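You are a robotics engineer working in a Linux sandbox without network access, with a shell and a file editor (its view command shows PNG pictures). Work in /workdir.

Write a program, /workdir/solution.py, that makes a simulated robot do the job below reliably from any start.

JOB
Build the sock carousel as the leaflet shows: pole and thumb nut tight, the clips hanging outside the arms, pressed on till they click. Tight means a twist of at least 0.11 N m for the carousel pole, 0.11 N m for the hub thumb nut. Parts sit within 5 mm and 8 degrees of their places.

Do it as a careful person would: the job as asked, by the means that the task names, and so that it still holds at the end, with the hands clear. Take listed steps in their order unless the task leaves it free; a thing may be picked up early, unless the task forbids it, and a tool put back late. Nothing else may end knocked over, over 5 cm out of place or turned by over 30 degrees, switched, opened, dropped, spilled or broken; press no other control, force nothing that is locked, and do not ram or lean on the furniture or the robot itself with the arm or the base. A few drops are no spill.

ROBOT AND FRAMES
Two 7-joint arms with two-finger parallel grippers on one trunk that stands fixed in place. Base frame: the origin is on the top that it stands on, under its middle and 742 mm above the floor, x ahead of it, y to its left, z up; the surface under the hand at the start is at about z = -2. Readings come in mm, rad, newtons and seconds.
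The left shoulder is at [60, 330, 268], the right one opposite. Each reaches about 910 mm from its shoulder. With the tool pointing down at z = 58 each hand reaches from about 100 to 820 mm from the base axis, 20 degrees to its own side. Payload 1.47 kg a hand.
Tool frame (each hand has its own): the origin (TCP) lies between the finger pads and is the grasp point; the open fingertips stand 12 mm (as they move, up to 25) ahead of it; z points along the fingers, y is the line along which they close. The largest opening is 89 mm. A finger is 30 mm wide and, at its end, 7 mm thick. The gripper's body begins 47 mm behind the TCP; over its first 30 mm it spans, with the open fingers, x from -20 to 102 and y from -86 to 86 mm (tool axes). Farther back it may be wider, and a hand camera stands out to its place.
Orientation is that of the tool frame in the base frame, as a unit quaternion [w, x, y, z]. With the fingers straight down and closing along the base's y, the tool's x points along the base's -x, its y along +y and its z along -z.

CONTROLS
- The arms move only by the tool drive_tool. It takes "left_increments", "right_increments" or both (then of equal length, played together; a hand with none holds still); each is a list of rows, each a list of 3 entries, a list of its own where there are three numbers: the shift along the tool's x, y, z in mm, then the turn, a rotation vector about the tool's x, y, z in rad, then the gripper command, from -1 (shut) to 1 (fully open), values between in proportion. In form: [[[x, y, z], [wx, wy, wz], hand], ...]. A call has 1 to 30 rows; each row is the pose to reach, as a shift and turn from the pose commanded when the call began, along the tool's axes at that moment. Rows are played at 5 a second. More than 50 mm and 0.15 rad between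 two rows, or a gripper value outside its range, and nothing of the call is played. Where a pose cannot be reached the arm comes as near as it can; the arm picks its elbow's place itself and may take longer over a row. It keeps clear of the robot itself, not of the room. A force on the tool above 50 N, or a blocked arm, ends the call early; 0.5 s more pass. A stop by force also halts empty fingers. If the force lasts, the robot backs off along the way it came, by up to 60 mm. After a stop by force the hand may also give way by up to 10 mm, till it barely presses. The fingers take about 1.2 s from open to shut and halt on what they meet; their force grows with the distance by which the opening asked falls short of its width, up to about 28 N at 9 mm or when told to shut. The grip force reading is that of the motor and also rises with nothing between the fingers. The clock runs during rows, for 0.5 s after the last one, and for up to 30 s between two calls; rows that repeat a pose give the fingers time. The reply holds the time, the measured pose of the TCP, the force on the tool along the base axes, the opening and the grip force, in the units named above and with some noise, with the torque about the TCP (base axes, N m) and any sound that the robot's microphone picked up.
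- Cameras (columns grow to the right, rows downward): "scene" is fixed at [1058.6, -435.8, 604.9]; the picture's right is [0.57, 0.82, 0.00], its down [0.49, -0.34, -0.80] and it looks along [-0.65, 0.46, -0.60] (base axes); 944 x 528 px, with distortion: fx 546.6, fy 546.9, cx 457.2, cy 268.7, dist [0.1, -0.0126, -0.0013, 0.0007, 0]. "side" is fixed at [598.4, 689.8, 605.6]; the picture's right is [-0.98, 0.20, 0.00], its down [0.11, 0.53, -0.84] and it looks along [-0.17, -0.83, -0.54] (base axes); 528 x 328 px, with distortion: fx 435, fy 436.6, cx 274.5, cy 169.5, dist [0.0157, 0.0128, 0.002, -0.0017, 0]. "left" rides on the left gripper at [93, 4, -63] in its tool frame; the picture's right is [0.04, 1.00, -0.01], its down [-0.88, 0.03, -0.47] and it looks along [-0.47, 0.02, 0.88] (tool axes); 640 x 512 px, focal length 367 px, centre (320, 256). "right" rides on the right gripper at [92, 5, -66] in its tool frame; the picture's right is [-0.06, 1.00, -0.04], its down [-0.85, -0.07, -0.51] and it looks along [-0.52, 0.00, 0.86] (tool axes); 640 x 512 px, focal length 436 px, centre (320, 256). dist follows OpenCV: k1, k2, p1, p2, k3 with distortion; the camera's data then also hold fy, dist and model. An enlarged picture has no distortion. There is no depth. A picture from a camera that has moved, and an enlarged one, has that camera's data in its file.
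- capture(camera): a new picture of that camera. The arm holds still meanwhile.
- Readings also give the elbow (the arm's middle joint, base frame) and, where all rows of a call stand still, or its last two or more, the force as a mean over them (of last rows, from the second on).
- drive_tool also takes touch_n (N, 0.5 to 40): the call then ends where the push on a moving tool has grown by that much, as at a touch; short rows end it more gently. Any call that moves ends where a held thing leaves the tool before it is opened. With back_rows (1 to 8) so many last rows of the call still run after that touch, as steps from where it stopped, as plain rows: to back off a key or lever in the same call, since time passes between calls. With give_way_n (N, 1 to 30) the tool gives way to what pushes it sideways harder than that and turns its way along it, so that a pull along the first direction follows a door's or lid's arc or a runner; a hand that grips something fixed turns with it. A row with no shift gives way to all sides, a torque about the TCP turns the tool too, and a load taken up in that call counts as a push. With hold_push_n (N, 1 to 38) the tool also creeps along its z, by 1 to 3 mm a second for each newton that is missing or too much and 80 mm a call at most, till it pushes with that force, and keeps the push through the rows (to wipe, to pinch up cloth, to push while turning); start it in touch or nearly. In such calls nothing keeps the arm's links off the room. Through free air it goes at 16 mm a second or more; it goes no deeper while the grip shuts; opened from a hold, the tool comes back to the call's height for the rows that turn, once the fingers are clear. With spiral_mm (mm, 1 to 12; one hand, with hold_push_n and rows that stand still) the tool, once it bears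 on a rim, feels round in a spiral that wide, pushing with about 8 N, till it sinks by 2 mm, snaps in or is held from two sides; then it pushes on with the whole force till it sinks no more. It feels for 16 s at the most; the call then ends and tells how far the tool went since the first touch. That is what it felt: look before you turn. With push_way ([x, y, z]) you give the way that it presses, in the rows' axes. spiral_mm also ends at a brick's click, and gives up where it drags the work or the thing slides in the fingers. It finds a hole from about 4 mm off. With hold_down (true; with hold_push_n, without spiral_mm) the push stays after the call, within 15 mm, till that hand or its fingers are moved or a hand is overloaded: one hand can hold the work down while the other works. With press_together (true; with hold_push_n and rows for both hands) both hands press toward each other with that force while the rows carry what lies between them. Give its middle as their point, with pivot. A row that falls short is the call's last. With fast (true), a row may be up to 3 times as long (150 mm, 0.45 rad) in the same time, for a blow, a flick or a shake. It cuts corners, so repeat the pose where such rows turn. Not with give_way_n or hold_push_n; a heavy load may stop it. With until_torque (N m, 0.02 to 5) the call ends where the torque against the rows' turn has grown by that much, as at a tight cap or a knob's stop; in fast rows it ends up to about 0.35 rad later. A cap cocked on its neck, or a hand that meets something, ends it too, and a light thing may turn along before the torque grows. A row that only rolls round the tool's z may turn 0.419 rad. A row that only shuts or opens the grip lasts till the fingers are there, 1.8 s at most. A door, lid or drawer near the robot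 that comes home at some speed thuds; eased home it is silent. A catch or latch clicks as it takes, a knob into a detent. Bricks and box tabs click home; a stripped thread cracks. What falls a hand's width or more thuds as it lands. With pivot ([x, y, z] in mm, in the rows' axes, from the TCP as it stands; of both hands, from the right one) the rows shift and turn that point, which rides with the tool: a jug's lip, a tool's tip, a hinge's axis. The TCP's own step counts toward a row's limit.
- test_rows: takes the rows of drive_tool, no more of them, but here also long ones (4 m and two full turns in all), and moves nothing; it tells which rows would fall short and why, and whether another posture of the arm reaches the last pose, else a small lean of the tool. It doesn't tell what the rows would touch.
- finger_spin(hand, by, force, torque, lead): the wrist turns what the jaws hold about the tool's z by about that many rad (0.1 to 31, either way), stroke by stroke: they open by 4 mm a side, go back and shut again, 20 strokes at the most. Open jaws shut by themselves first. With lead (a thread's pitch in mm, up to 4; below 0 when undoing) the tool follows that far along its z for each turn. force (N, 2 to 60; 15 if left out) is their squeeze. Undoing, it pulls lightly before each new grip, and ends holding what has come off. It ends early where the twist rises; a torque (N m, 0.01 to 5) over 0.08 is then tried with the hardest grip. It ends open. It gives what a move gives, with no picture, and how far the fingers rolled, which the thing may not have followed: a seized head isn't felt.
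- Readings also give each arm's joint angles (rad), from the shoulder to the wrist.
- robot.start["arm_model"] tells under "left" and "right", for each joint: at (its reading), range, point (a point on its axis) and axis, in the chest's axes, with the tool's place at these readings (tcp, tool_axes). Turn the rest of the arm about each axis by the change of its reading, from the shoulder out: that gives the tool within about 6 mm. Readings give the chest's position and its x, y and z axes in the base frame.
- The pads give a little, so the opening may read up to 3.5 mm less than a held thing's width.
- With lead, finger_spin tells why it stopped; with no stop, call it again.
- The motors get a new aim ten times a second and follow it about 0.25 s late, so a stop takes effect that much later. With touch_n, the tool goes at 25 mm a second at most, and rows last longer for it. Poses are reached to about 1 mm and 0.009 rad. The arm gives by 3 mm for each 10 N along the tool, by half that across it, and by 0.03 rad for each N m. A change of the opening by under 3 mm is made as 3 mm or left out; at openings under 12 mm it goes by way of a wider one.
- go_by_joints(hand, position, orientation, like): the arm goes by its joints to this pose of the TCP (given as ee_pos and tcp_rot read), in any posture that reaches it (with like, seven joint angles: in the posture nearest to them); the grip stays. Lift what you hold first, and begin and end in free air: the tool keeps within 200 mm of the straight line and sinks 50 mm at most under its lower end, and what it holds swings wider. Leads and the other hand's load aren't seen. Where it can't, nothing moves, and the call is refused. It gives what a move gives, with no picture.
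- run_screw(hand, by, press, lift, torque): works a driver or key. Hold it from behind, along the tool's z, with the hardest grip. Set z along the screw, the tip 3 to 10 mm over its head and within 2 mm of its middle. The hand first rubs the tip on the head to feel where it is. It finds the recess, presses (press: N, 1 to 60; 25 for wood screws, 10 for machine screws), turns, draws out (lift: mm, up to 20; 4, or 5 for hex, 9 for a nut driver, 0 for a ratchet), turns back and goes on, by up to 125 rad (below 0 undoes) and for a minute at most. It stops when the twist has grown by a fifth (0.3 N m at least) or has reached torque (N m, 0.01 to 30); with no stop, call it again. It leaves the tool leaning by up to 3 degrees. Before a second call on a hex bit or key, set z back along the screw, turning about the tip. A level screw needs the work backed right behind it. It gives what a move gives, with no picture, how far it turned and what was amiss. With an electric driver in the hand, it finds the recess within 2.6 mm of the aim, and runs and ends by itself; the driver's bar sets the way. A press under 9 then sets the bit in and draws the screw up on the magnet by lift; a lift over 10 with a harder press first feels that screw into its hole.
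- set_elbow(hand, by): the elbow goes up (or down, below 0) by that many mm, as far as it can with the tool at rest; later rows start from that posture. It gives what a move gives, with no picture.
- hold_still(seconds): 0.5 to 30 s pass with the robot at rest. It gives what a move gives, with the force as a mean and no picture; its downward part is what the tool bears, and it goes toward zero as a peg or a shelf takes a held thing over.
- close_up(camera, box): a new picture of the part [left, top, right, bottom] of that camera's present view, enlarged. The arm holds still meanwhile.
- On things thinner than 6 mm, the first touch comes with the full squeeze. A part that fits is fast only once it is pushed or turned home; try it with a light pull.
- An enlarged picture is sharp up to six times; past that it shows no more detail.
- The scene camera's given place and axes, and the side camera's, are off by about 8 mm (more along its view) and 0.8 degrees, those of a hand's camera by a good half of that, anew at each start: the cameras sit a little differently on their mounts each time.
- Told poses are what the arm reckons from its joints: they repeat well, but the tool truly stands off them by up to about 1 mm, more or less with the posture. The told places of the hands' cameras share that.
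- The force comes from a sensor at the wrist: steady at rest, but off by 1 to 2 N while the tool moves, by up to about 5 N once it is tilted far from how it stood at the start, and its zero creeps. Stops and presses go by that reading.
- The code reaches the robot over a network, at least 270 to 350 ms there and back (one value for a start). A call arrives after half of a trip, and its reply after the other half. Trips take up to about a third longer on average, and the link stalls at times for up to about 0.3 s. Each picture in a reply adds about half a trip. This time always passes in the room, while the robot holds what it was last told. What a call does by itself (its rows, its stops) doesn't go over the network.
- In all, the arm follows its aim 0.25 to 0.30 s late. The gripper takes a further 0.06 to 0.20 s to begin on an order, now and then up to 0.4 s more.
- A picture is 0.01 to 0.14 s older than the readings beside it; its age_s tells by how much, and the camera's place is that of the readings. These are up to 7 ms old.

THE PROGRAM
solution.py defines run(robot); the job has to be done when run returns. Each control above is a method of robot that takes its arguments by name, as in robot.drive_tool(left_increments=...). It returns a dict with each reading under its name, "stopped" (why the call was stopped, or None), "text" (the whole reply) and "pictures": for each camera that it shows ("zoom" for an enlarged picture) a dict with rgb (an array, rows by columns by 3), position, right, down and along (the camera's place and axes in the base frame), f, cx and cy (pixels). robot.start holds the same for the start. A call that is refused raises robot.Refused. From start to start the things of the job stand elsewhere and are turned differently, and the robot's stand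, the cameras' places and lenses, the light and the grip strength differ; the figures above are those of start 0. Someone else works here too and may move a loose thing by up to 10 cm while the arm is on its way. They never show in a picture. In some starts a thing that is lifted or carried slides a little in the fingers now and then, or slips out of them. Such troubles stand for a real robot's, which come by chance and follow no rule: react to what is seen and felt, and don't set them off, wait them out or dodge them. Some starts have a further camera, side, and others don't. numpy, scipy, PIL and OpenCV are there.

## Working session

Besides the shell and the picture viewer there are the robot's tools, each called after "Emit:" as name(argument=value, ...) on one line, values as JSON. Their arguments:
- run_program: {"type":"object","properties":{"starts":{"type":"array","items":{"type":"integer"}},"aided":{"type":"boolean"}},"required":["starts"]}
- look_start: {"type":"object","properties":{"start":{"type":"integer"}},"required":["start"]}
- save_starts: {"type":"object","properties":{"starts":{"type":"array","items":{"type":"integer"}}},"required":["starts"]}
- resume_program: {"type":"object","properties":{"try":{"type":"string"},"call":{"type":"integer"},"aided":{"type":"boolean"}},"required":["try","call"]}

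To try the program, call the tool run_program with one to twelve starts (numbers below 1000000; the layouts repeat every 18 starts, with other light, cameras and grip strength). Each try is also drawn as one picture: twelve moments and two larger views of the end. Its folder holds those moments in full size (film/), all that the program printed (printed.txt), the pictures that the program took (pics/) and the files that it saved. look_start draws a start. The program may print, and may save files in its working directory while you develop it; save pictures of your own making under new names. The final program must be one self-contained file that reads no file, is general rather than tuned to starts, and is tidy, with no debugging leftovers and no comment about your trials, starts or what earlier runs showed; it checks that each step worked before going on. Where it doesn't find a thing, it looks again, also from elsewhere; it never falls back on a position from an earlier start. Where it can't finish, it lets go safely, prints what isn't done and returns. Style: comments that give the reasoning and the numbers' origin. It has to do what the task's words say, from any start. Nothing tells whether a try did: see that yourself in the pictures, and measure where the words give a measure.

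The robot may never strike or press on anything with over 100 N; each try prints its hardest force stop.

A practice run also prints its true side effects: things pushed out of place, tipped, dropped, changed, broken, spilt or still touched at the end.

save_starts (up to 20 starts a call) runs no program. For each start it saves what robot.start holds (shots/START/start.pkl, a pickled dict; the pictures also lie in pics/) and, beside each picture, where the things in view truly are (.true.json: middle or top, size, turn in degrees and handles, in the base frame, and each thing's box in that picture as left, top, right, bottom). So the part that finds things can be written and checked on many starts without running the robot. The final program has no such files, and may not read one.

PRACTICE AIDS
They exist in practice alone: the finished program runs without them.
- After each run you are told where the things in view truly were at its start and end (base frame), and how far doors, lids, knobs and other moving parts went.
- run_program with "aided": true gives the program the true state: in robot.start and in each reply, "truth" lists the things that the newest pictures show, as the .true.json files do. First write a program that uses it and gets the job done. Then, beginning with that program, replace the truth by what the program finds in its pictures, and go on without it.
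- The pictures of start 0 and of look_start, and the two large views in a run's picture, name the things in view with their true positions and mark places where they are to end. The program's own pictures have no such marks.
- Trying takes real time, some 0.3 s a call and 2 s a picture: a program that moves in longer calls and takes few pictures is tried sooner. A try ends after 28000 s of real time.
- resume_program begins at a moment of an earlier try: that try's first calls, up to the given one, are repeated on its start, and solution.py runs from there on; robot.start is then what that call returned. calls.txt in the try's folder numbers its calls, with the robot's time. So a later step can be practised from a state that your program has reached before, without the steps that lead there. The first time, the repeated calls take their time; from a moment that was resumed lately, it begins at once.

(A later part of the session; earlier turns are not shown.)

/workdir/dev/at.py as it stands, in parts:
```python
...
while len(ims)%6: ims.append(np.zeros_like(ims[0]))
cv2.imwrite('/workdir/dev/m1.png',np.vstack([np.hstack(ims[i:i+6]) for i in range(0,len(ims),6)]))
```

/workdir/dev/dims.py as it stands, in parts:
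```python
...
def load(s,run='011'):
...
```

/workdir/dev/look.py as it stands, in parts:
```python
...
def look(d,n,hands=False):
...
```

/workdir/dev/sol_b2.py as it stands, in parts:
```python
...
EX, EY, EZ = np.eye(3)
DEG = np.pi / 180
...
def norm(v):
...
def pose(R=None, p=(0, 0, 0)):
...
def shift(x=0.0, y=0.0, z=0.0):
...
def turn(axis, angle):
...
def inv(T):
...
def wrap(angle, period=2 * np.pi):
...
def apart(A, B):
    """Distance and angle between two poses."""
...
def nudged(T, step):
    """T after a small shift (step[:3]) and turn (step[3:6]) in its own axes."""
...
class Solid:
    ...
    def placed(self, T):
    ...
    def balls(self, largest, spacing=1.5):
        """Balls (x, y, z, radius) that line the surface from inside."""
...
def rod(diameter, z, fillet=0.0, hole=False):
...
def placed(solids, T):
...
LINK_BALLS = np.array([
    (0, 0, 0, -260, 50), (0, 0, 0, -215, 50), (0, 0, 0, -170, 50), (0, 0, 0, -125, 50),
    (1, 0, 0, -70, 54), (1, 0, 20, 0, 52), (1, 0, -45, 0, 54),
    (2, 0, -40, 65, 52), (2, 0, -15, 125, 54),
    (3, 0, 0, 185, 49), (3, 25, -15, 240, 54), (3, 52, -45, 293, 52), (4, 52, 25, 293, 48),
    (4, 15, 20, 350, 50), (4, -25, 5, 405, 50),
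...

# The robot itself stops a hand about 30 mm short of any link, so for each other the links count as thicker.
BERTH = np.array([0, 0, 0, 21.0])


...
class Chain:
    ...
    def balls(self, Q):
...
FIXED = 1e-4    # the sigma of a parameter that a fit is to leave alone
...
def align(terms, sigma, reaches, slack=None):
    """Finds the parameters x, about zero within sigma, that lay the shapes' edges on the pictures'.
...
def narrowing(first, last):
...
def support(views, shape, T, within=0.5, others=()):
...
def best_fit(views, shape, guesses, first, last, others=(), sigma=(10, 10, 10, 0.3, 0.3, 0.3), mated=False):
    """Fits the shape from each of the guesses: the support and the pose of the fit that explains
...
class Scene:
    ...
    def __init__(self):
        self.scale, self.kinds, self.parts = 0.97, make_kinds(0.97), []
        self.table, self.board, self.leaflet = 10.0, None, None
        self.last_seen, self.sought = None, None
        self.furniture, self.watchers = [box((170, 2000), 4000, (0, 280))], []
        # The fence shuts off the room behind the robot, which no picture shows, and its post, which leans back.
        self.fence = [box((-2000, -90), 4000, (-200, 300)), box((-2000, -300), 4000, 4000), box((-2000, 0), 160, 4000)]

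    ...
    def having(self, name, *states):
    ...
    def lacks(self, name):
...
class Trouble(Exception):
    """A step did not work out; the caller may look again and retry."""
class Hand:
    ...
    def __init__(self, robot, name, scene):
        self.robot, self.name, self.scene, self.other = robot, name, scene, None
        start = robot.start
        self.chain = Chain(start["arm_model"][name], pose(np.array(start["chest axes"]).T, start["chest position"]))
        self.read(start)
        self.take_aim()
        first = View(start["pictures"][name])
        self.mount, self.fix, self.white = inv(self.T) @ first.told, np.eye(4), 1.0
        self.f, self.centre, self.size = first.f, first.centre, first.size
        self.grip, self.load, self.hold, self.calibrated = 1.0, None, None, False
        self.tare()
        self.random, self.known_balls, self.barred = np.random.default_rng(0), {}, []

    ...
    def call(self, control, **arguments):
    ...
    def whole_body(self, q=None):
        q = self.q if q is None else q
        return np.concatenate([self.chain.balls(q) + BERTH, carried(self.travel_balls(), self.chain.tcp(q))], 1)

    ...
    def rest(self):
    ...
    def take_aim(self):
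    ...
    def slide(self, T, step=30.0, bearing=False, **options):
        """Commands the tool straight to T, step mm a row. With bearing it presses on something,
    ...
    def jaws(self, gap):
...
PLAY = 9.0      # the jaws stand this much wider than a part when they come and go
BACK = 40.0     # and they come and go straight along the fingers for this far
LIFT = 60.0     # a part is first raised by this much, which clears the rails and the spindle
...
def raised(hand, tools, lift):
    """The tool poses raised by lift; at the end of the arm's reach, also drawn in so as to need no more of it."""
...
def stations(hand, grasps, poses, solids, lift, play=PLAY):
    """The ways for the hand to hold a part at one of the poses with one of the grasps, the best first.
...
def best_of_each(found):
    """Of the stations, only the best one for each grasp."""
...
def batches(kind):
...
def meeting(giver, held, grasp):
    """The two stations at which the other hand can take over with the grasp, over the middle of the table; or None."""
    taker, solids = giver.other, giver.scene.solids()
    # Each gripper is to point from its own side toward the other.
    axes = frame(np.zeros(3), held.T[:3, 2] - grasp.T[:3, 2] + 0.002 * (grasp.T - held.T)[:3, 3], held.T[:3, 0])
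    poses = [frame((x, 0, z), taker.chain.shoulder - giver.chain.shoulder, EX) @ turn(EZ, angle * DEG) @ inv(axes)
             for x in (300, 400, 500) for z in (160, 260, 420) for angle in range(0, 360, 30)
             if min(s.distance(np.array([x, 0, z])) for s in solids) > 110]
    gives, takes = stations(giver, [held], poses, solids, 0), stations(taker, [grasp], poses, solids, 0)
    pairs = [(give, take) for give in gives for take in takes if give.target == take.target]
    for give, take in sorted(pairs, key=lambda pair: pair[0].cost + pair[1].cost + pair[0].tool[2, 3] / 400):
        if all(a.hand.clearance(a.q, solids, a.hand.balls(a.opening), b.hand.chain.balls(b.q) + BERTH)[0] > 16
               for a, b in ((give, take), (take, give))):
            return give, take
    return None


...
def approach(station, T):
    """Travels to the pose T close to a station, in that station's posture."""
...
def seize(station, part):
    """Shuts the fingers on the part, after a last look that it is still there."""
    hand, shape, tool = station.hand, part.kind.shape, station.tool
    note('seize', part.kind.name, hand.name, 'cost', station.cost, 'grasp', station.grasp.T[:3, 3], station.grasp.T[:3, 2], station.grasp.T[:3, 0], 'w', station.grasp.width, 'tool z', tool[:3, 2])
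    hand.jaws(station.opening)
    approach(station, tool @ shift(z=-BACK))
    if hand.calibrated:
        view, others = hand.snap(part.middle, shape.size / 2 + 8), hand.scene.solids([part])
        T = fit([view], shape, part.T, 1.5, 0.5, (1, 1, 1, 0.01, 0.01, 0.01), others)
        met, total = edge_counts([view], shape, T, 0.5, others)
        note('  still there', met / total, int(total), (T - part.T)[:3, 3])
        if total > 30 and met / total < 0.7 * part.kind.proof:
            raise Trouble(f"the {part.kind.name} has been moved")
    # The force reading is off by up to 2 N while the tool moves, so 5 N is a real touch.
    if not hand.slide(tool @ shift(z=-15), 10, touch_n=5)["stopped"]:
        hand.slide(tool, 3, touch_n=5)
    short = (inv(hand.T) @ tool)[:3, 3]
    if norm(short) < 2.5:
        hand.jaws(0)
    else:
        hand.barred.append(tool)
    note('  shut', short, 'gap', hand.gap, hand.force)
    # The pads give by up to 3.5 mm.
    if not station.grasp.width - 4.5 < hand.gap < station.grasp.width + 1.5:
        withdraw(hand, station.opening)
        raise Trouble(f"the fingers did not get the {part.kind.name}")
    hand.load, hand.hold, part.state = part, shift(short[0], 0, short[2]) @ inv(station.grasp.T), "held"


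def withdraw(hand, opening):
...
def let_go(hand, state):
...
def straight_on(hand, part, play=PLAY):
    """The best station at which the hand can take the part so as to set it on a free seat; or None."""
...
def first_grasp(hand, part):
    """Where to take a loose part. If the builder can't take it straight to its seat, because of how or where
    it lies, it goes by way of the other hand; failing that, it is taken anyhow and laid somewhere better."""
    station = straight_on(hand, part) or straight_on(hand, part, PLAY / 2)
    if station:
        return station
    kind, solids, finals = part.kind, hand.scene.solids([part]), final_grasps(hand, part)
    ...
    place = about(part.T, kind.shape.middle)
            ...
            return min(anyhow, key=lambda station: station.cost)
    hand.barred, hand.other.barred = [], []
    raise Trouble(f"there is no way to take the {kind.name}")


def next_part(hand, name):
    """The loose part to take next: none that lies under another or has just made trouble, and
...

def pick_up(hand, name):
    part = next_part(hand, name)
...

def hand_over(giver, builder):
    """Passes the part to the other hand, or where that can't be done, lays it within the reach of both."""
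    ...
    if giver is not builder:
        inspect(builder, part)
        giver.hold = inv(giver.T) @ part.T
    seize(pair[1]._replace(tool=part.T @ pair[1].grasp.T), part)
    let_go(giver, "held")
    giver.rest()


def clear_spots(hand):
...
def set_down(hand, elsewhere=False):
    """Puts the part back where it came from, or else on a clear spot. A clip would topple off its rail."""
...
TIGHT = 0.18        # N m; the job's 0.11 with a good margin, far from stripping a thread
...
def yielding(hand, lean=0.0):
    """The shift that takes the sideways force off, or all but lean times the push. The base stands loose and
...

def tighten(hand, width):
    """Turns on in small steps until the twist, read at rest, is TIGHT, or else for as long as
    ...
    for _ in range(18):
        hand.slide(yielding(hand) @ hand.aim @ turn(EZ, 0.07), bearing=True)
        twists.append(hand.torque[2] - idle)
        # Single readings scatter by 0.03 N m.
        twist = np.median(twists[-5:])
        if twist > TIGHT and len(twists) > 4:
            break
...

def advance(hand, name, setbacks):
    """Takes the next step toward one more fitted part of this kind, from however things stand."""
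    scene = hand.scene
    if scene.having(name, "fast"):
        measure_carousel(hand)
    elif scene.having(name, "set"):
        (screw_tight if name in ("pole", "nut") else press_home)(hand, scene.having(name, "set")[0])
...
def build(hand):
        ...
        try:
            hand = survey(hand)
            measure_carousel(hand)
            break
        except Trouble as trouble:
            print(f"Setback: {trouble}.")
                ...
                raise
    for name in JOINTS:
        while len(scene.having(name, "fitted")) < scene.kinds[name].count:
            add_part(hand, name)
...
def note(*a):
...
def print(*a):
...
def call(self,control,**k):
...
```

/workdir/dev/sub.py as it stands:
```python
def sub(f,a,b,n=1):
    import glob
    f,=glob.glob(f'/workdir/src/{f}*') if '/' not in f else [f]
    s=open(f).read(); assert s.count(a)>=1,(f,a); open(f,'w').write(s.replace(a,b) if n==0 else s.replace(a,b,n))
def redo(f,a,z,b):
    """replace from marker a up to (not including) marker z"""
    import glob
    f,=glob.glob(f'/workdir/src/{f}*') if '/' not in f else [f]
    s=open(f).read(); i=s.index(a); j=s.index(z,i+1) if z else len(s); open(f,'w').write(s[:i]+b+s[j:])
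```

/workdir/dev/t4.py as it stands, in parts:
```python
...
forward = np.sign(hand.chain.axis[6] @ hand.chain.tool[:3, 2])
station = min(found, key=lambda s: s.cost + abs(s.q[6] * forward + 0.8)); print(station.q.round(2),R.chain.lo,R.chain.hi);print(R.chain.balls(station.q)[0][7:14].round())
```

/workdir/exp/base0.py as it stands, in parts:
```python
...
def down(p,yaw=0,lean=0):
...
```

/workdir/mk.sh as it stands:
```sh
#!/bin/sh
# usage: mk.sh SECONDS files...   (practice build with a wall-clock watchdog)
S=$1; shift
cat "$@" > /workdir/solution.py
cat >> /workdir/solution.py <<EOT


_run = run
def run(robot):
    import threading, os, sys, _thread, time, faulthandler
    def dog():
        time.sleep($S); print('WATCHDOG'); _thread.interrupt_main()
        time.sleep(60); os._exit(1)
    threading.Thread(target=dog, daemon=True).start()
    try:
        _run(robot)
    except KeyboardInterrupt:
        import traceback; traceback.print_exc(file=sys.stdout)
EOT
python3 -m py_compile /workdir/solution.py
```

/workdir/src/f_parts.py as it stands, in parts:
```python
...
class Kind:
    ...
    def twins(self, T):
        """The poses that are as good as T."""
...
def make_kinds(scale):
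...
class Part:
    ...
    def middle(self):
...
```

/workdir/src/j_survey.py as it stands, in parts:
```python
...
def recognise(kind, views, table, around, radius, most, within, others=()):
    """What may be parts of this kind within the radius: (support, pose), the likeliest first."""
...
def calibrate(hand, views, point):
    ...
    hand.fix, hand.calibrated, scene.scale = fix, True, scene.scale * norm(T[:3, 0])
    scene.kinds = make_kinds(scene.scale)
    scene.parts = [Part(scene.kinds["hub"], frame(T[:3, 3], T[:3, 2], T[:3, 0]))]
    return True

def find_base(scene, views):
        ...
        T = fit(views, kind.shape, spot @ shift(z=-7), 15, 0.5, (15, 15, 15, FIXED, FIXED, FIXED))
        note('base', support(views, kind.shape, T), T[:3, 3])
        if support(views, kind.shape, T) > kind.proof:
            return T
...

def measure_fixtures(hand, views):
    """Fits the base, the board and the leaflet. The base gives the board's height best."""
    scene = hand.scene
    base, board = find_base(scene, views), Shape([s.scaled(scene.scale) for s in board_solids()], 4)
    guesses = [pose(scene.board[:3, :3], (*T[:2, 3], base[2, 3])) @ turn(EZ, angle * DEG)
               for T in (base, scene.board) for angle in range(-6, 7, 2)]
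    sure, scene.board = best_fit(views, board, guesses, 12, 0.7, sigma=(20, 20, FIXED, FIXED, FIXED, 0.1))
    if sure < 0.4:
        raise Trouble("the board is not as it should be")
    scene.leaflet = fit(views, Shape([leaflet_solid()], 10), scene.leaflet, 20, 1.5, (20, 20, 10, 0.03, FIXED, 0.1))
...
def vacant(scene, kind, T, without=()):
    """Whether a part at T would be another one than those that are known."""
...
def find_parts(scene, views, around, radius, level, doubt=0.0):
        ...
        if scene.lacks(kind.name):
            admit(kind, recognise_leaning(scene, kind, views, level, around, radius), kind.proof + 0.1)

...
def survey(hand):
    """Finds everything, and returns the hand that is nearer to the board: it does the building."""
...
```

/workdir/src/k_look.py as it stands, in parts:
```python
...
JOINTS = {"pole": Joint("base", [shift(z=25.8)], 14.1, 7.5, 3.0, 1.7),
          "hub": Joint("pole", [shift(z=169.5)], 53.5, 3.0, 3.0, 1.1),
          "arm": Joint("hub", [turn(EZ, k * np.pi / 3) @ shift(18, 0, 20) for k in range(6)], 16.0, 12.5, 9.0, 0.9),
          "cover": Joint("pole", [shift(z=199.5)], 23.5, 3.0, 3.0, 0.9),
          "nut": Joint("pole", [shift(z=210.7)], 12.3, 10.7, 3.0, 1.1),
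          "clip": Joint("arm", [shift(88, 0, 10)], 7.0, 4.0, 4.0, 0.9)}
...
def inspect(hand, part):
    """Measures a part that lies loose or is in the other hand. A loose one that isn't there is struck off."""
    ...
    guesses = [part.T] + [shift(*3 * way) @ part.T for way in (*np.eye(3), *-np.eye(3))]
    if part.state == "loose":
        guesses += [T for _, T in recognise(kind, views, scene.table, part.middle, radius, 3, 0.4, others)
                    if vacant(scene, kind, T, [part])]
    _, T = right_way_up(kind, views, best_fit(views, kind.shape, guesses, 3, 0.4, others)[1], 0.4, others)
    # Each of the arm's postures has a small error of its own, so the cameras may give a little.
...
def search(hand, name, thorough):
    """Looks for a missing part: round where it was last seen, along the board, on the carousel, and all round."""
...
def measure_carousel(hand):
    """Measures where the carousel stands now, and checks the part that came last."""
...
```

```bash
cd /workdir && cat > /tmp/e1.py <<'E'
import sys; sys.path.insert(0,'/workdir/dev')
from sub import *
# leaning parts
sub('j_survey',"around, radius), kind.proof + 0.1)","around, radius), kind.proof + 0.15)")
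sub('k_look','''    if part.state == "loose":
        guesses += [T for _, T in recognise(kind, views, scene.table, part.middle, radius, 3, 0.4, others)
                    if vacant(scene, kind, T, [part])]
''','''    if part.state == "loose":
        guesses += [T for _, T in recognise(kind, views, scene.table, part.middle, radius, 3, 0.4, others)
                    if vacant(scene, kind, T, [part])]
''')
# berth
sub('c_kin','''# The robot itself stops a hand about 30 mm short of any link, so for each other the links count as thicker.
BERTH = np.array([0, 0, 0, 21.0])
''','''# The robot itself stops a hand about 30 mm short of any link, and twice as far
# from the other arm's stand and shoulder, so for each other the links count as thicker.
BERTH = np.array([0, 0, 0, 21.0])
WIDE_BERTH = BERTH + np.outer(LINK_BALLS[:, 0] <= 3, (0, 0, 0, 36))
''')
sub('h_hand',"self.chain.balls(q) + BERTH,","self.chain.balls(q) + WIDE_BERTH,")
sub('i_grasp',"b.hand.chain.balls(b.q) + BERTH)","b.hand.chain.balls(b.q) + WIDE_BERTH)")
# seize: bar until it has worked
sub('l_handle','''    hand.jaws(station.opening)
    approach(station, tool @ shift(z=-BACK))
    if hand.calibrated:''','''    # If anything goes wrong here, the next try is made another way.
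    hand.barred.append(tool)
    hand.jaws(station.opening)
    approach(station, tool @ shift(z=-BACK))
    if hand.calibrated:''')
sub('l_handle','''        hand.jaws(0)
    else:
        hand.barred.append(tool)
''','''        hand.jaws(0)
''')
sub('l_handle','''@ inv(station.grasp.T), "held"
''','''@ inv(station.grasp.T), "held"
    hand.barred.pop()
''')
redo('l_handle','def pick_up(','def hand_over(','''def pick_up(hand, part):
    """Lifts a loose part, and returns the hand that has it."""
    part.tries += 1
    inspect(hand, part)
    station = first_grasp(hand, part)
    hand = station.hand
    hand.other.rest()
    seize(station, part)
    part.taken_from = part.T
    if (hand.slide(raised(hand, hand.aim, LIFT), 10)["stopped"]
            and hand.slide(hand.aim @ shift(z=-BACK), 10, touch_n=8)["stopped"]):
        hand.barred.append(station.tool)
        hand.slide(station.tool, 5, touch_n=5)
        let_go(hand, "loose")
        raise Trouble(f"the {part.kind.name} is caught on something")
    return hand


''')
sub('l_handle','''        inspect(builder, part)
        giver.hold = inv(giver.T) @ part.T
    seize(''','''        inspect(builder, part)
        giver.hold = inv(giver.T) @ part.T
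    # If the part sits in the fingers otherwise than was thought, the meeting has to be planned anew.
    if np.any(np.greater(apart(part.T @ pair[1].grasp.T, pair[1].tool), (3.5, 0.12))):
        note('  hand over anew', *apart(part.T @ pair[1].grasp.T, pair[1].tool))
        return None
    seize(''')
sub('l_handle','''    let_go(giver, "held")
    giver.rest()
''','''    let_go(giver, "held")
    return giver.rest()
''')
sub('n_build',"pick_up(hand, name)","pick_up(hand, next_part(hand, name))")
# screwing
redo('m_join','    station = min(found, key=lambda s: s.cost + abs(s.q[6]','def tighten(','''    station = min(found, key=lambda s: s.cost + abs(s.q[6] * forward + 1.6))
    hand.jaws(station.opening)
    approach(station, shift(z=LIFT + 30) @ station.tool)
    hand.slide(shift(z=15) @ station.tool, 10, touch_n=5)
    hand.slide(station.tool, 5, touch_n=5)
    posture, tight, wandered = hand.q, False, False
    # The nut takes seven turns of its 1.25 mm thread, and one call makes two and a half.
    for _ in range(7 if apart(hand.T, station.tool)[0] < 3 else 0):
        stopped = hand.call("finger_spin", hand=hand.name, by=16, force=20, torque=0.08, lead=1.25)["stopped"]
        note('  spin', stopped, (hand.T - station.tool)[:3, 3], 'dq', *(hand.q - posture)[:6], 'q7', posture[6], hand.q[6])
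        hand.take_aim()
        hand.jaws(width + PLAY)
        # Stroke by stroke the elbow may wander toward the furniture; then the hand leaves and comes anew.
        wandered = np.abs(hand.q - posture)[:4].max() > 0.45
        if stopped and not wandered and not hand.slide(pose(station.tool[:3, :3], hand.T[:3, 3]))["stopped"]:
            tight = tighten(hand, width)
        if tight or wandered or norm((hand.T - station.tool)[:2, 3]) > 4:
            break
    hand.slide(shift(z=LIFT + 30) @ hand.aim, 15)
    if tight:
        part.state = "fast"
    elif not wandered:
        raise Trouble(f"the {part.kind.name} does not come tight")


''')
sub('m_join','''    hand.jaws(0)
    # By its own weight the base holds little more than the twist that is asked, so press it down.
''','''    hand.jaws(0)
    if hand.gap < width - 4.5:
        hand.jaws(width + PLAY)
        return False
    # By its own weight the base holds little more than the twist that is asked, so press it down.
''')
sub('m_join','''        hand.slide(yielding(hand) @ hand.aim @ turn(EZ, 0.07), bearing=True)
''','''        stopped = hand.slide(yielding(hand) @ hand.aim @ turn(EZ, 0.07), bearing=True)["stopped"]
''')
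sub('m_join',"        if twist > TIGHT and len(twists) > 4:","        if stopped or (twist > TIGHT and len(twists) > 4):")
# camera
sub('j_survey','''    scene.kinds = make_kinds(scene.scale)
    scene.parts = [Part''','''    scene.kinds = make_kinds(scene.scale)
    views += close
    scene.parts = [Part''')
sub('j_survey','''        note('base', support(views, kind.shape, T), T[:3, 3])
        if support(views, kind.shape, T) > kind.proof:''','''        note('base', support(views, kind.shape, T, 1.0), T[:3, 3])
        if support(views, kind.shape, T, 1.0) > kind.proof:''')
sub('j_survey','''def measure_fixtures(hand, views):''','''def refine_camera(hand, views, things):
    """The hub alone leaves the camera's roll a little unsure, so this fits it to larger things
    too, given as (shape, pose). Returns their poses as the views then have them."""
    def term(view, k):
        shape, T = things[k]
        return view, shape, lambda x: view.T @ inv(nudged(view.T, x[:6])) @ shift(*x[6:].reshape(-1, 3)[k]) @ T, ()

    x = align([term(view, k) for view in views for k in range(len(things))],
              [1, 1, 1, 0.005, 0.005, 0.01] + [2, 2, 2] * len(things), narrowing(2, 0.4))
    for view in views:
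        view.T = nudged(view.T, x[:6])
    hand.fix = inv(views[0].told) @ views[0].T
    note('refine', x[:3], *x[3:6] / DEG, x[6:])
    return [shift(*move) @ T for move, (_, T) in zip(x[6:].reshape(-1, 3), things)]


def measure_fixtures(hand, views):''')
sub('j_survey','''    scene = hand.scene
    base, board = find_base''','''    scene, (hub,) = hand.scene, hand.scene.having("hub")
    base, board = find_base''')
sub('j_survey','''    sure, scene.board = best_fit(views, board, guesses, 12, 0.7, sigma=(20, 20, FIXED, FIXED, FIXED, 0.1))
    if sure < 0.4:
''','''    _, T = best_fit(views, board, guesses, 12, 0.7, sigma=(20, 20, FIXED, FIXED, FIXED, 0.1))
    T, base, hub.T = refine_camera(hand, views, [(board, T), (scene.kinds["base"].shape, base), (hub.kind.shape, hub.T)])
    scene.board = shift(z=(base - T)[2, 3]) @ T
    note('board', support(views, board, T, 0.7), support(views, scene.kinds["base"].shape, base), (base - T)[2, 3])
    if support(views, board, T, 0.7) < 0.35:
''')
E
python3 /tmp/e1.py && cat > dev/t9.py <<'E'
from look import *
import time
def shut_in(hand, part):
    scene = hand.scene
    solids = scene.solids([part]); carousel = placed([rod(18, (0, 250)), rod(230, (190, 250))], scene.having("base")[0].T)
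    def can(solids): return any(stations(hand, batch, part.kind.twins(part.T), solids, LIFT) for batch in batches(part.kind))
    a=can(solids+carousel)
    return a, a or can(solids)
for s in sys.argv[1:]:
    V,p,T,sc,R,L=look(s,1,True); t=time.time()
    print(s,[(p.kind.name,int(norm((p.middle-R.chain.shoulder)[:2])),r) for p in sc.parts if p.kind.name not in('base',) for r in [shut_in(R,p)] if not r[0] or norm((p.middle-R.chain.shoulder)[:2])>730],int(time.time()-t))
E
(./py dev/t9.py 72 76 77 78 79 80 & ./py dev/t9.py 81 82 83 84 85 86; wait)
```

```text
81 [('pole', 730, (True, True)), ('clip', 765, (False, True)), ('clip', 738, (False, True)), ('clip', 800, (False, True))] 2
82 [] 1
83 [('clip', 756, (True, True))] 1
84 [('clip', 747, (True, True))] 1
85 [('nut', 846, (True, True)), ('arm', 117, (False, False)), ('clip', 777, (True, True))] 2
86 [('nut', 804, (False, True)), ('arm', 374, (False, True)), ('clip', 736, (True, True))] 2
72 [] 2
76 [('arm', 264, (False, True)), ('arm', 282, (False, False)), ('clip', 757, (True, True))] 3
77 [('clip', 751, (True, True))] 3
78 [('clip', 762, (True, True))] 2
79 [('arm', 378, (False, False))] 1
80 [('nut', 795, (False, True))] 3
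```

```bash
cd /workdir && cat > dev/t10.py <<'E'
from look import *
import time
for a in sys.argv[1:]:
    s,n=a.split(':')
    V,p,T,sc,R,L=look(s,n,True)
    if not sc.having('hub','fitted'):
        b=sc.having('base')[0]; po=sc.having('pole')[0]; h=sc.having('hub')[0]
        po.T=b.T@shift(z=25.8*sc.scale); po.state='fitted'; h.T=po.T@shift(z=169.5*sc.scale); h.state='fitted'
    for p in sc.having('arm','loose'):
        if norm((p.middle-R.chain.shoulder)[:2])<200 or not straight_on(R,p):
            t=time.time()
            try: st=first_grasp(R,p); r=(st.hand.name,round(st.cost,2),st.tool[:3,2].round(2))
            except Trouble as e: r=e
            print(a,p.middle.round(),round(p.T[2,2],1),r,int(time.time()-t),flush=True)
E
ls runs/028_start77/lookc*; grep -n "seize arm" runs/028_start85/log.txt | cut -c1-150; (timeout 500 ./py dev/t10.py 85:1 76:1 & timeout 500 ./py dev/t10.py 77:c494 77:1 79:1; wait)
```

```text
runs/028_start77/lookc1150.pkl
runs/028_start77/lookc264.pkl
runs/028_start77/lookc494.pkl
runs/028_start77/lookc522.pkl
runs/028_start77/lookc641.pkl
runs/028_start77/lookc672.pkl
runs/028_start77/lookc683.pkl
runs/028_start77/lookc696.pkl
125:seize arm left cost 2.61 grasp [45.1 0.0 -18.6] [-0.5 0.0 0.9] [-0.9 0.0 -0.5] w 11.6 tool z [-0.2 0.0 -1.0]
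134:seize arm right cost 2.44 grasp [8.9 0.0 30.9] [0.3 0.0 -1.0] [-1.0 0.0 -0.3] w 11.6 tool z [-0.0 1.0 0.1]
179:seize arm right cost 3.08 grasp [43.4 24.6 4.8] [-0.3 -1.0 0.0] [1.0 -0.3 0.0] w 9.65 tool z [0.1 -0.3 -1.0]
227:seize arm right cost 1.41 grasp [8.9 0.0 30.9] [0.3 0.0 -1.0] [-1.0 0.0 -0.3] w 11.6 tool z [-0.3 0.0 -1.0]
277:seize arm right cost 1.26 grasp [9.3 0.0 29.5] [0.3 0.0 -1.0] [-1.0 0.0 -0.3] w 11.6 tool z [-0.3 0.0 -1.0]
326:seize arm right cost 1.65 grasp [38.8 0.0 25.7] [0.4 0.0 -0.9] [-0.9 0.0 -0.4] w 11.6 tool z [-0.4 0.1 -0.9]
374:seize arm right cost 3.00 grasp [14.7 26.0 4.8] [0.3 -1.0 0.0] [-1.0 -0.3 0.0] w 9.65 tool z [0.0 -0.3 -1.0]
382:seize arm left cost 3.00 grasp [81.2 0.0 15.3] [-0.9 0.0 -0.5] [-0.5 0.0 0.9] w 11.6 tool z [0.6 -0.8 -0.1]
385:seize arm right cost 2.21 grasp [19.6 0.0 25.6] [0.5 0.0 -0.9] [-0.9 0.0 -0.5] w 11.6 tool z [0.7 0.7 -0.0]
439:seize arm right cost 2.72 grasp [60.8 0.0 28.2] [-0.5 0.0 -0.9] [-0.9 0.0 0.5] w 11.6 tool z [-0.3 0.5 -0.8]
77:c494 [ 148. -258.   10.] -1.0 ('left', np.float64(3.46), array([-0.19, -0.61, -0.77])) 5
77:c494 [ 200. -303.   14.] -0.0 ('right', np.float64(5.22), array([-0.49, -0.04, -0.87])) 6
85:1 [ 176. -313.    8.] 1.0 ('right', np.float64(2.74), array([-0.25,  0.47, -0.85])) 19
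85:1 [ 196. -239.   26.] -0.9 ('right', np.float64(4.01), array([-0.66,  0.  , -0.76])) 1
77:1 [ 147. -258.   10.] -1.0 ('left', np.float64(3.55), array([-0.14, -0.41, -0.9 ])) 7
76:1 [ 235. -290.   20.] 1.0 ('right', np.float64(1.48), array([-0.53, -0.15, -0.83])) 0
76:1 [ 324. -330.    8.] 0.0 ('left', np.float64(4.24), array([-0.02, -0.  , -1.  ])) 2
76:1 [ 273. -145.    8.] 0.0 ('right', np.float64(3.12), array([-0.03,  0.03, -1.  ])) 0
77:1 [ 200. -303.   14.] -0.0 ('right', np.float64(5.38), array([-0.49, -0.04, -0.87])) 8
79:1 [ 382. -528.    2.] 1.0 ('right', np.float64(2.77), array([-0.03,  0.12, -0.99])) 0
```

```bash
cd /workdir && cat > /tmp/e2.py <<'E'
import sys; sys.path.insert(0,'/workdir/dev')
from sub import *
sub('h_hand',"self.chain.balls(q) + WIDE_BERTH,","self.chain.balls(q) + self.berth,")
sub('i_grasp',"b.hand.chain.balls(b.q) + WIDE_BERTH)","b.hand.chain.balls(b.q) + b.hand.berth)")
sub('h_hand',"self.random, self.known_balls, self.barred = np.random.default_rng(0), {}, []","self.random, self.known_balls, self.barred, self.berth = np.random.default_rng(0), {}, [], WIDE_BERTH")
sub('l_handle','''    hand.barred, hand.other.barred = [], []
''','''    # Next time, be less choosy.
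    for each in (hand, hand.other):
        each.barred, each.berth = [], BERTH
''')
sub('n_build','''def advance(''','''def stands_safe(scene, clip):
    """Whether a clip lies flat, sits on one of the rail's pegs (38 mm apart),
    or stands on its leg with its head on the rail's edge (at y = -49)."""
    x, y, z = (inv(scene.board) @ clip.T)[:3, 3] / scene.scale
    return z < 36 or -60 < y < -49.5 or (abs(y + 41) < 3 and abs(wrap(x - 130, 38)) < 5)


def steady(hand, clip):
    """A clip that hangs on the rail beside the pegs creeps off it and topples, right at the
    table's edge. This stands it on its leg, with the last 3.5 mm of its head on the rail."""
    scene = hand.scene
    inspect(hand, clip)
    if stands_safe(scene, clip):
        return
    x, _, z = (inv(scene.board) @ clip.T)[:3, 3] / scene.scale
    # The leg ends 2 mm over the board, and comes down on it at a lean of 5.5 degrees.
    goal = (scene.board @ shift(*np.multiply((np.clip(x, 120, 330), -52.5, z), scene.scale))
            @ turn(EZ, -90 * DEG) @ turn(EY, 5.5 * DEG))
    solids = scene.solids([clip])
    for batch in batches(clip.kind) if np.all(np.less(apart(clip.T, goal), (20, 0.6))) else ():
        grasps = [station.grasp for station in best_of_each(stations(hand, batch, [goal], solids, 0))]
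        for station in stations(hand, grasps, [clip.T], solids, 0)[:1]:
            seize(station, clip)
            for T in (shift(z=3) @ clip.T, shift(z=3) @ goal, goal):
                hand.slide(T @ inv(hand.hold), 3, touch_n=5)
            let_go(hand, "loose")
            inspect(hand, clip)
            note('  steadied', stands_safe(scene, clip), (inv(scene.board) @ clip.T)[:3, 3] / scene.scale)
            return
    raise Trouble("a clip can't be steadied")


def fetch(hand, part):
    set_down(pick_up(hand, part), elsewhere=True)


def prepare(hand):
    """Steadies the clips, and brings in what lies at the very end of the arm's reach: there
    the forearm comes in low, and later on the carousel would stand in its way."""
    scene = hand.scene
    chores = [(steady, clip) for clip in scene.having("clip") if not stands_safe(scene, clip)]
    chores += [(fetch, part) for name in ("arm", "cover", "nut") for part in scene.having(name)
               if norm((part.middle - hand.chain.shoulder)[:2]) > 780]
    for chore, part in chores:
        try:
            chore(hand, part)
        except (Trouble, hand.robot.Refused) as trouble:
            print(f"Setback: {trouble}.")
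            for each in (hand, hand.other):
                if each.load is not None:
                    set_down(each)


def advance(''')
sub('n_build','''            hand = survey(hand)
            measure_carousel(hand)
''','''            hand = survey(hand)
            prepare(hand)
            measure_carousel(hand)
''')
E
python3 /tmp/e2.py; sed -n 70,140p dev/mock.py
```

```text
                hub=s.w.having('hub')[0]; a=s.rng.choice([8,-20,60,-62,130]); S=shift(*hub.middle)@turn(EZ,a*DEG)@shift(*-hub.middle); note('!!turn',a)
                for x in s.w.built():
                    if x.kind.name in('hub','arm'): x.T=S@x.T
        elif 'm' in s.ev:
            for p in s.w.parts[1:]:
                if p.h is None and p is not h.other.load and norm(p.middle-h.T[:3,3])<70 and p.kind.round and p.kind.name!='pole' and s.rng.random()<.4:
                    note('!!moved'); p.T=shift(*(apply(s.w.board,(*s.rng.uniform((-90,95),(90,115)),0))-p.middle)[:2])@p.T
        return s.reply(dt)
    def seat(s,p): return p.parent.T@p.seat
    def shut(s,h,g):
        if h.load:
            if g<h.gap+1: return
            p=h.load; h.load=None; h.twist=0
            if p.h is not None:
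                if p.kind.name!='arm': p.h=min(p.h,p.rest)
                p.T=shift(z=p.h)@(frame(s.seat(p)[:3,3],EZ,p.T[:3,0]) if p.kind.round else s.seat(p)); p.state='fitted'
            elif p is not h.other.load and p.middle[2]>s.w.table+60: note('!!LET GO IN THE AIR'); p.T=shift(z=-900)@p.T
        elif g<h.gap:
            P=np.array(list(itertools.product(np.linspace(-14,14,15),np.arange(-h.gap/2,h.gap/2,.25),tip_reach(h.gap)-np.linspace(0,30,16))))
            for p in s.w.parts[1:]:
                if norm(p.middle-h.T[:3,3])<130:
                    y=P[np.min([x.distance(apply(h.T,P)) for x in p.solids()],0)<0,1]
                    if len(y):
                        h.load=p; h.hold=inv(h.T)@p.T; g=np.ptp(y)-.7
                        if p.h is None: h.hold=shift(y=-(y.min()+y.max())/2)@h.hold; p.T=h.T@h.hold
                        else: p.state='loose'
                        break
        h.gap=g
    def drive_tool(s,touch_n=None,**k):
        (n,rows),=k.items(); h=s.H[n[:-11]]; w=s.w; out={}; last=(np.zeros(3),np.zeros(3)); assert 0<len(rows)<=30
        for d,r,g in rows: assert norm(np.array(d)-last[0])<=50 and norm(np.array(r)-last[1])<=.15,'row too long'; last=d,r
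        old=h.T; h.cmd=h.cmd@pose(rot(r),d); T=shift(*s.rng.normal(0,.2,3))@h.cmd; p=h.load; F=0
        def yielding(p,H):
            nonlocal out
            if p.kind.name=='arm': p.h=max(0,min(p.h,H+min(18,1.3*(14-p.h))/1.5,max(H,14))); return p.h
            if p.kind.name=='clip' and p.rest and (p.rest-H)*1.5>p.click: p.rest=0; out['heard']='snap'
            p.h=max(H,p.rest); return p.h
        if p and p is not h.other.load:
            X=T@h.hold; j=JOINTS[p.kind.name]; e=j.entry*w.scale; dz=0
            if p.h is None:
                seats,G=free_seats(w,p.kind); i=min(range(len(G)),key=lambda i:norm((G[i]-X)[:3,3]),default=None)
                if i is not None and norm((G[i]-X)[:2,3])<8 and (X-G[i])[2,3]<e:
                    if norm((G[i]-X)[:2,3])<.8*j.capture: p.parent,p.seat=seats[i]; p.h=e; p.rest=dict(pole=3.5,nut=8.7,clip=1).get(p.kind.name,0); p.click=s.rng.uniform(15,33)
                    else: dz=e-(X-G[i])[2,3]
                elif T[2,3]<old[2,3]-3: dz=max(0,w.board[2,3]-apply(X,p.kind.shape.core)[:,2].min())
            if p.h is not None:
                H=(X-s.seat(p))[2,3]
                if H>e: p.h=None
                else: dz=max(0,yielding(p,H)-H)
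                if p.rest==0 and p.kind.name in('pole','nut'): h.twist+=.3*r[2]
            T=shift(z=dz)@T; F=1.5*dz; p.T=T@h.hold
        elif h.gap<1:
            tip=apply(T,(0,0,tip_reach(0)))
            for x in w.parts:
                if x.h is not None and x.kind.name in('arm','clip') and norm((tip-x.T[:3,3])[:2])<9:
                    H=tip[2]-s.seat(x)[2,3]-dict(arm=10,clip=13)[x.kind.name]*w.scale
                    if H<x.h: dz=yielding(x,H)-H; T=shift(z=dz)@T; F=1.5*dz; x.T=shift(z=x.h)@s.seat(x)
        if touch_n and F>touch_n: h.cmd=T; F=0; out['stopped']='touch'
        q=h.q
        for t in (.25,.5,.75,1): (q,),(ok,)=h.chain.solve(between(old,T,t),[q],margin=0)
        if not ok: note('!!UNREACHABLE',q)
        h.q,h.T,h.force=q,T,F*EZ; s.shut(h,(g+1)*44.5); s.bump(h,q[None],'drive'); return s.reply(.5+.2*len(rows),**out)
    def finger_spin(s,hand,by,force,torque,lead):
        h=s.H[hand]; s.shut(h,0); p=h.load; d=min(p.rest,by/6.28*lead); p.rest-=d; p.h=p.rest; h.cmd=h.T=shift(z=-d)@h.T; s.shut(h,h.gap+8)
        return s.reply(14*d,stopped=None if p.rest else 'twist')
def play(n):
    m=Mock(n,''.join(a[1:] for a in sys.argv if a[0]=='+')); log=open(f'dev/mock{n}.txt','w',buffering=1); out=lib.NOTE; t=time.time()
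    def w(x,*a):
        x=' '.join((x,)+a); log.write(x+'\n')
        if x.startswith(('!!','Setb','Not f','set down')) or x.startswith('seize') and ' left ' in x: out(x.replace('Setback: ','')[:40 if x[0]!='s' else 19])
    lib.NOTE=lib.print=w; lib.CLOCK=lambda:'%d s'%m.t
```

```bash
cd /workdir && cat > /tmp/e3.py <<'E'
import sys; sys.path.insert(0,'/workdir/dev')
from sub import *
redo('n_build','def fetch(','def advance(','''def chores(hand):
    """What to do before building: steady the clips, and bring in what lies at the very end of the
    arm's reach. There the forearm comes in low, and later on the carousel would stand in its way."""
    scene = hand.scene
    far = [part for name in ("arm", "cover", "nut") for part in scene.having(name)
           if norm((part.middle - hand.chain.shoulder)[:2]) > 780]
    return [(steady, clip) for clip in scene.having("clip") if not stands_safe(scene, clip)] + [(pick_up, part) for part in far]


''')
sub('n_build','''            prepare(hand)
''','')
sub('n_build','''    for name in JOINTS:
        while len''','''    scene.chores = chores(hand)
    for name in JOINTS:
        while len''')
sub('n_build','''    if scene.having(name, "fast"):
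        measure_carousel(hand)
''','''    busy = [each for each in (hand, hand.other) if each.load is not None and each.load.kind.name != name]
    if busy:
        set_down(busy[0], elsewhere=True)
    elif scene.chores:
        chore, part = scene.chores.pop(0)
        chore(hand, part)
    elif scene.having(name, "fast"):
        measure_carousel(hand)
''')
sub('g_scene',"self.last_seen, self.sought = None, None","self.last_seen, self.sought, self.chores = None, None, []")
E
python3 /tmp/e3.py; (timeout 570 ./py dev/mock.py 49 50 2>&1 | tail -20); grep -n "refine\|^board\|steadied\|set down\|^base" dev/mock49.txt dev/mock50.txt
```

```text
49 set down nut right  | seize arm left cost | sim 1650 s, cpu 227 s, 288 pics, 799 calls, H []
50 set down nut right  | sim 1589 s, cpu 204 s, 239 pics, 788 calls, H []
dev/mock49.txt:13:  steadied True [329.8 -52.3 47.7]
dev/mock49.txt:19:  steadied True [217.7 -52.4 46.7]
dev/mock49.txt:24:set down nut right [273.5 -38.2 30.5]
dev/mock50.txt:10:  steadied True [140.0 -52.3 45.7]
dev/mock50.txt:17:  steadied True [178.4 -52.2 45.6]
dev/mock50.txt:22:set down nut right [247.4 -59.4 31.1]
```

```bash
cd /workdir && (timeout 575 ./py dev/mock.py 36 44 full +sdmt 2>&1 | tail -20); grep -n "refine\|^board\|steadied\|set down\|^base\|anew" dev/mock36.txt dev/mock44.txt
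```

```text
36 !!moved | the hub has been moved. | the hub is not where it was. | !!moved | the hub has been moved. | the hub is not where it was. | !!moved | the hub has been moved. | the hub is not where it was. | !!moved | the hub has been moved. | !!moved | the hub has been moved. | !!moved | the hub has been moved. | Not finished: the hub has been moved. No | sim 866 s, cpu 151 s, 225 pics, 301 calls, H ['hub', 'cover', 'nut', 'arm', 'arm', 'arm', 'arm', 'arm', 'arm', 'clip', 'clip', 'clip', 'clip', 'clip', 'clip']
44 !!moved | the nut has been moved. | !!slide | !!slide | !!slide | !!slide | !!turn -62 | !!turn -20 | !!slide | !!moved | the cover has been moved. | !!slide | !!slide | the nut is not where it was. | a missing nut is nowhere to be seen. | a missing nut is nowhere to be seen. | a missing nut is nowhere to be seen. | a missing nut is nowhere to be seen. | a missing nut is nowhere to be seen. | a missing nut is nowhere to be seen. | a missing nut is nowhere to be seen. | a missing nut is nowhere to be seen. | Not finished: a missing nut is nowhere t | sim 2274 s, cpu 482 s, 577 pics, 945 calls, H ['nut', 'clip', 'clip', 'clip', 'clip', 'clip', 'clip']
dev/mock36.txt:3:base 0.86 [428.2 -2.2 9.3]
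dev/mock36.txt:4:refine [-0.0 0.1 -0.0] 0.00 0.01 -0.00 [-0.1 -0.0 0.4 0.0 -0.0 0.1 -0.0 -0.0 0.2]
dev/mock36.txt:5:board 0.78 0.86 -0.28
dev/mock44.txt:3:base 0.86 [481.8 -346.2 8.3]
dev/mock44.txt:4:refine [-0.0 -0.0 0.0] -0.00 0.00 0.00 [0.0 0.0 0.4 -0.0 0.0 0.0 0.0 0.0 0.0]
dev/mock44.txt:5:board 0.77 0.86 -0.34
dev/mock44.txt:30:  steadied True [221.5 -52.6 47.6]
```

```bash
cd /workdir && timeout 575 ./py dev/t_parts.py 2>&1 | cut -c1-250
```

```text
36 17 54s (1.00 0.95 0.96 0.93 0.62 0.73 0.69)
37 17 55s (1.00 0.87 0.89 0.82 0.45 0.71 0.64) | ROT carousel arm (433.0 -395.0 0.00) 90 84.4 0.36 | MISS carousel pole (703.0 -170.0 20.0) [704.0 -168.6 22.2] | MISS sock clip (614.0 -321.0 33.0) [616.7 -320.1 32.5] | MISS sock clip (795.0 -318.0 33
38 17 56s (1.00 0.93 0.98 0.94 0.68 0.68 0.66) | ROT hub thumb nut (717.0 -332.0 17.0) 0 5.26 -69.6
39 17 56s (1.00 0.95 0.96 0.90 0.67 0.66 0.49) | MISS sock clip (641.0 -348.0 31.0) [644.3 -351.8 29.4]
40 17 58s (1.00 0.83 0.94 0.91 0.74 0.58 0.70) | ROT carousel pole (710.0 -136.0 17.0) 93 92.1 -15.9
41 17 59s (1.00 0.90 0.96 0.96 0.69 0.74 0.67)
43 17 59s (1.00 0.89 0.92 0.96 0.64 0.71 0.71) | MISS sock clip (678.0 11.0 33.0) [679.8 12.5 31.8]
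44 17 53s (1.00 0.80 0.90 0.87 0.56 0.73 0.63) | MISS carousel pole (701.0 -259.0 25.0) [700.9 -258.7 28.5]
46 17 50s (1.00 0.90 0.95 0.96 0.63 0.72 0.59) | ROT carousel arm (264.0 -507.0 9.00) 90 81.9 0.13 | MISS sock clip (620.0 -65.0 32.0) [622.0 -67.2 31.2] | MISS sock clip (644.0 -30.0 32.0) [646.8 -32.0 32.2]
47 17 52s (1.00 0.77 0.91 0.59 0.44 0.66 0.73) | MISS carousel pole (730.0 -271.0 23.0) [731.2 -268.2 23.9] | MISS hub thumb nut (781.0 -224.0 6.00) [782.0 -222.5 7.8]
49 16 62s (1.00 0.87 0.93 0.93 0.68 0.71 0.65) | MISS carousel arm (192.0 -238.0 17.0) [176.3 -312.5 7.9] | MISS hub thumb nut (905.0 -359.0 2.00) [905.9 -357.4 0.1] | MISS sock clip (835.0 -299.0 35.0) [836.1 -297.0 33.1]
50 17 48s (1.00 0.95 0.92 0.94 0.65 0.74 0.68)
51 17 56s (1.00 0.89 0.92 0.87 0.62 0.74 0.65)
```

```bash
cd /workdir && grep -n "nut" dev/mock44.txt | cut -c1-200 | head -20; sed -n 28,42p dev/mock44.txt | cut -c1-200
```

```text
7:found nut 0.96 [848.0 -428.0 4.9] 1.00
31:inspect nut 3 0.96 moved 0.41 1.54 [848.0 -428.0 5.1] up 1.00 
32:seize nut right cost 1.75 grasp [-1.6 0.0 33.0] [-0.4 0.0 -0.9] [-0.9 0.0 0.4] w 28.0 tool z [0.4 0.0 -0.9]
35:Setback: the nut has been moved.
469:inspect nut 3 0.00 moved 0.00 0.00 [848.0 -428.0 5.1] up 1.00 
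470:Setback: the nut is not where it was.
475:Setback: a missing nut is nowhere to be seen.
480:Setback: a missing nut is nowhere to be seen.
485:Setback: a missing nut is nowhere to be seen.
490:Setback: a missing nut is nowhere to be seen.
495:Setback: a missing nut is nowhere to be seen.
500:Setback: a missing nut is nowhere to be seen.
505:Setback: a missing nut is nowhere to be seen.
510:Setback: a missing nut is nowhere to be seen.
511:Not finished: a missing nut is nowhere to be seen. Not fitted: 1 x nut, 6 x clip
  shut [0.2 -0.3 0.1] gap 27.1 [0.0 0.0 0.0]
inspect clip 3 0.81 moved 0.33 0.00 [683.9 -416.2 37.6] up 1.00 
  steadied True [221.5 -52.6 47.6]
inspect nut 3 0.96 moved 0.41 1.54 [848.0 -428.0 5.1] up 1.00 
seize nut right cost 1.75 grasp [-1.6 0.0 33.0] [-0.4 0.0 -0.9] [-0.9 0.0 0.4] w 28.0 tool z [0.4 0.0 -0.9]
!!moved
  still there 0.00 83 [0.0 0.0 0.0]
Setback: the nut has been moved.
  refit [-0.0 -0.0 0.0] [0.0 0.0 0.0] (0.87 0.89 0.90)
  refit [0.0 -0.0 0.0] [0.0 0.0 0.0] (0.91)
  watcher [-0.4 0.2 -0.4] 0.91 
inspect pole 3 0.90 moved 0.12 0.07 [701.0 -259.0 25.1] up -0.00 
seize pole right cost 1.22 grasp [18.4 0.0 63.6] [-1.0 0.0 -0.3] [-0.3 0.0 1.0] w 16.8 tool z [-0.3 -0.0 -1.0]
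  still there 0.87 67 [0.1 -0.0 -0.1]
  shut [-0.1 0.1 -0.2] gap 16.1 [0.0 0.0 0.0]
```

```bash
cd /workdir && cat > /tmp/e4.py <<'E'
import sys; sys.path.insert(0,'/workdir/dev')
from sub import *
redo('n_build','def chores(','def advance(','''def prepare(hand):
    """Steadies the clips, and brings in what lies at the very end of the arm's reach.
    There the forearm comes in low, and later on the carousel would stand in its way."""
    scene = hand.scene
    for step in range(24):
        busy = [each for each in (hand, hand.other) if each.load is not None]
        missing = [name for name in ("cover", "nut", "clip") if scene.lacks(name) and scene.sought is None]
        shaky = [clip for clip in scene.having("clip") if clip.tries < 2 and not stands_safe(scene, clip)]
        far = [part for name in ("arm", "cover", "nut") for part in scene.having(name)
               if part.tries < 2 and norm((part.middle - hand.chain.shoulder)[:2]) > 780]
        try:
            if busy:
                set_down(busy[0], elsewhere=True)
            elif step > 18 or not (shaky or missing or far):
                return
            elif shaky:
                steady(hand, shaky[0])
            elif missing:
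                search(hand, missing[0], False)
            else:
                pick_up(hand, far[0])
        except (Trouble, hand.robot.Refused) as trouble:
            print(f"Setback: {trouble}.")
    raise Trouble("a part can't be laid down")


''')
sub('n_build','''    scene.chores = chores(hand)
''','''    prepare(hand)
''')
sub('n_build','''    scene = hand.scene
    inspect(hand, clip)
    if stands''','''    scene = hand.scene
    clip.tries += 1
    inspect(hand, clip)
    if stands''')
redo('n_build','''    busy = [each for each in (hand, hand.other) if each.load is not None and''','''        measure_carousel(hand)
    elif scene.having(name, "set")''','''    if scene.having(name, "fast"):
''')
sub('g_scene',"self.last_seen, self.sought, self.chores = None, None, []","self.last_seen, self.sought = None, None")
E
python3 /tmp/e4.py; sed -n 60,125p src/n_build.py; (timeout 570 ./py dev/mock.py 49 40 +st 2>&1 | tail -20); grep -n "steadied\|set down\|anew" dev/mock49.txt dev/mock40.txt
```

```text
            print(f"Setback: {trouble}.")
    raise Trouble("a part can't be laid down")


def advance(hand, name, setbacks):
    """Takes the next step toward one more fitted part of this kind, from however things stand."""
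    scene = hand.scene
    if scene.having(name, "fast"):
        measure_carousel(hand)
    elif scene.having(name, "set"):
        (screw_tight if name in ("pole", "nut") else press_home)(hand, scene.having(name, "set")[0])
    elif hand.load is not None:
        put_on(hand)
    elif hand.other.load is not None:
        hand_over(hand.other, hand)
    elif scene.having(name, "loose") and (scene.sought == name or not scene.lacks(name)):
        pick_up(hand, next_part(hand, name))
    else:
        search(hand, name, setbacks > 2)


def recover(hand):
    """After a setback: looks at the carousel again. A held part that keeps making trouble is laid down, to be taken anew."""
    for each in (hand, hand.other):
        if each.load is not None:
            each.load.tries += 1
            if each.load.tries % 3 == 0:
                set_down(each)
    hand.other.rest()
    measure_carousel(hand)


def add_part(hand, name):
    """Fits one more part of this kind. A part takes about six steps; eight setbacks with one are the limit."""
    wanted, setbacks, upset = len(hand.scene.having(name, "fitted")) + 1, 0, False
    for _ in range(50):
        try:
            if upset:
                recover(hand)
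            else:
                advance(hand, name, setbacks)
            upset = False
        except (Trouble, hand.robot.Refused) as trouble:
            print(f"Setback: {trouble}.")
            setbacks, upset = setbacks + 1, True
            if setbacks > 8:
                raise
        if len(hand.scene.having(name, "fitted")) >= wanted:
            return
    raise Trouble(f"the {name} gets no nearer to its place")


def build(hand):
    scene = hand.scene
    for attempt in range(3):
        try:
            hand = survey(hand)
            measure_carousel(hand)
            break
        except Trouble as trouble:
            print(f"Setback: {trouble}.")
            if attempt == 2:
                raise
    prepare(hand)
    for name in JOINTS:
        while len(scene.having(name, "fitted")) < scene.kinds[name].count:
49 set down nut right  | !!slide | !!slide | !!turn 130 | !!turn 60 | !!turn 130 | !!slide | !!turn -20 | !!turn -62 | !!slide | !!turn 8 | !!slide | !!turn -62 | !!turn -62 | !!turn 130 | !!slide | !!slide | !!slide | sim 1608 s, cpu 241 s, 300 pics, 771 calls, H []
40 !!turn 130 | !!turn -20 | !!turn 8 | !!slide | seize arm left cost | !!slide | !!slide | !!slide | !!slide | !!BUMP go -0.71 [420.7 -323.6 370.6] | sim 1556 s, cpu 183 s, 232 pics, 762 calls, H []
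dev/mock49.txt:13:  steadied True [329.8 -52.3 47.7]
dev/mock49.txt:19:  steadied True [217.7 -52.4 46.7]
dev/mock49.txt:24:set down nut right [273.5 -38.2 30.5]
dev/mock40.txt:10:  steadied True [329.5 -52.9 46.7]
```

```bash
cd /workdir && grep -n -B6 -A3 "BUMP" dev/mock40.txt | cut -c1-180; ./mk.sh 6600 src/*_*.py dev/note.py exp/real.py
```

```text
623-  still there 0.86 113 [-0.1 -0.0 -0.1]
624-  shut [0.3 0.0 0.2] gap 12.1 [0.0 0.0 0.0]
625-  hold clip 1 0 0.77 16 [-0.3 -0.0 -0.3] 0.01 slid 0.77 16 [-0.2 -0.0 -0.4] 0.14
626-  held 0.77 [-0.3 -0.0 -0.3] 0.01 #90
627-put clip 0.31 tool z [0.2 0.2 -1.0] q [-0.1 -0.5 -0.0 2.5 0.2 0.9 2.2]
628-!!slide
629:!!BUMP go -0.71 [420.7 -323.6 370.6]
630-  refit [-0.0 -0.0 0.0] [-0.0 0.1 0.0] (0.76 0.81)
631-  hold clip 2 1 0.26 98 [-0.2 -0.0 0.1] 0.57 SLID 0.76 29 [-1.2 -0.0 -2.3] 6.14
632-  held 0.76 [-1.2 0.0 -2.2] 6.13 #91
```

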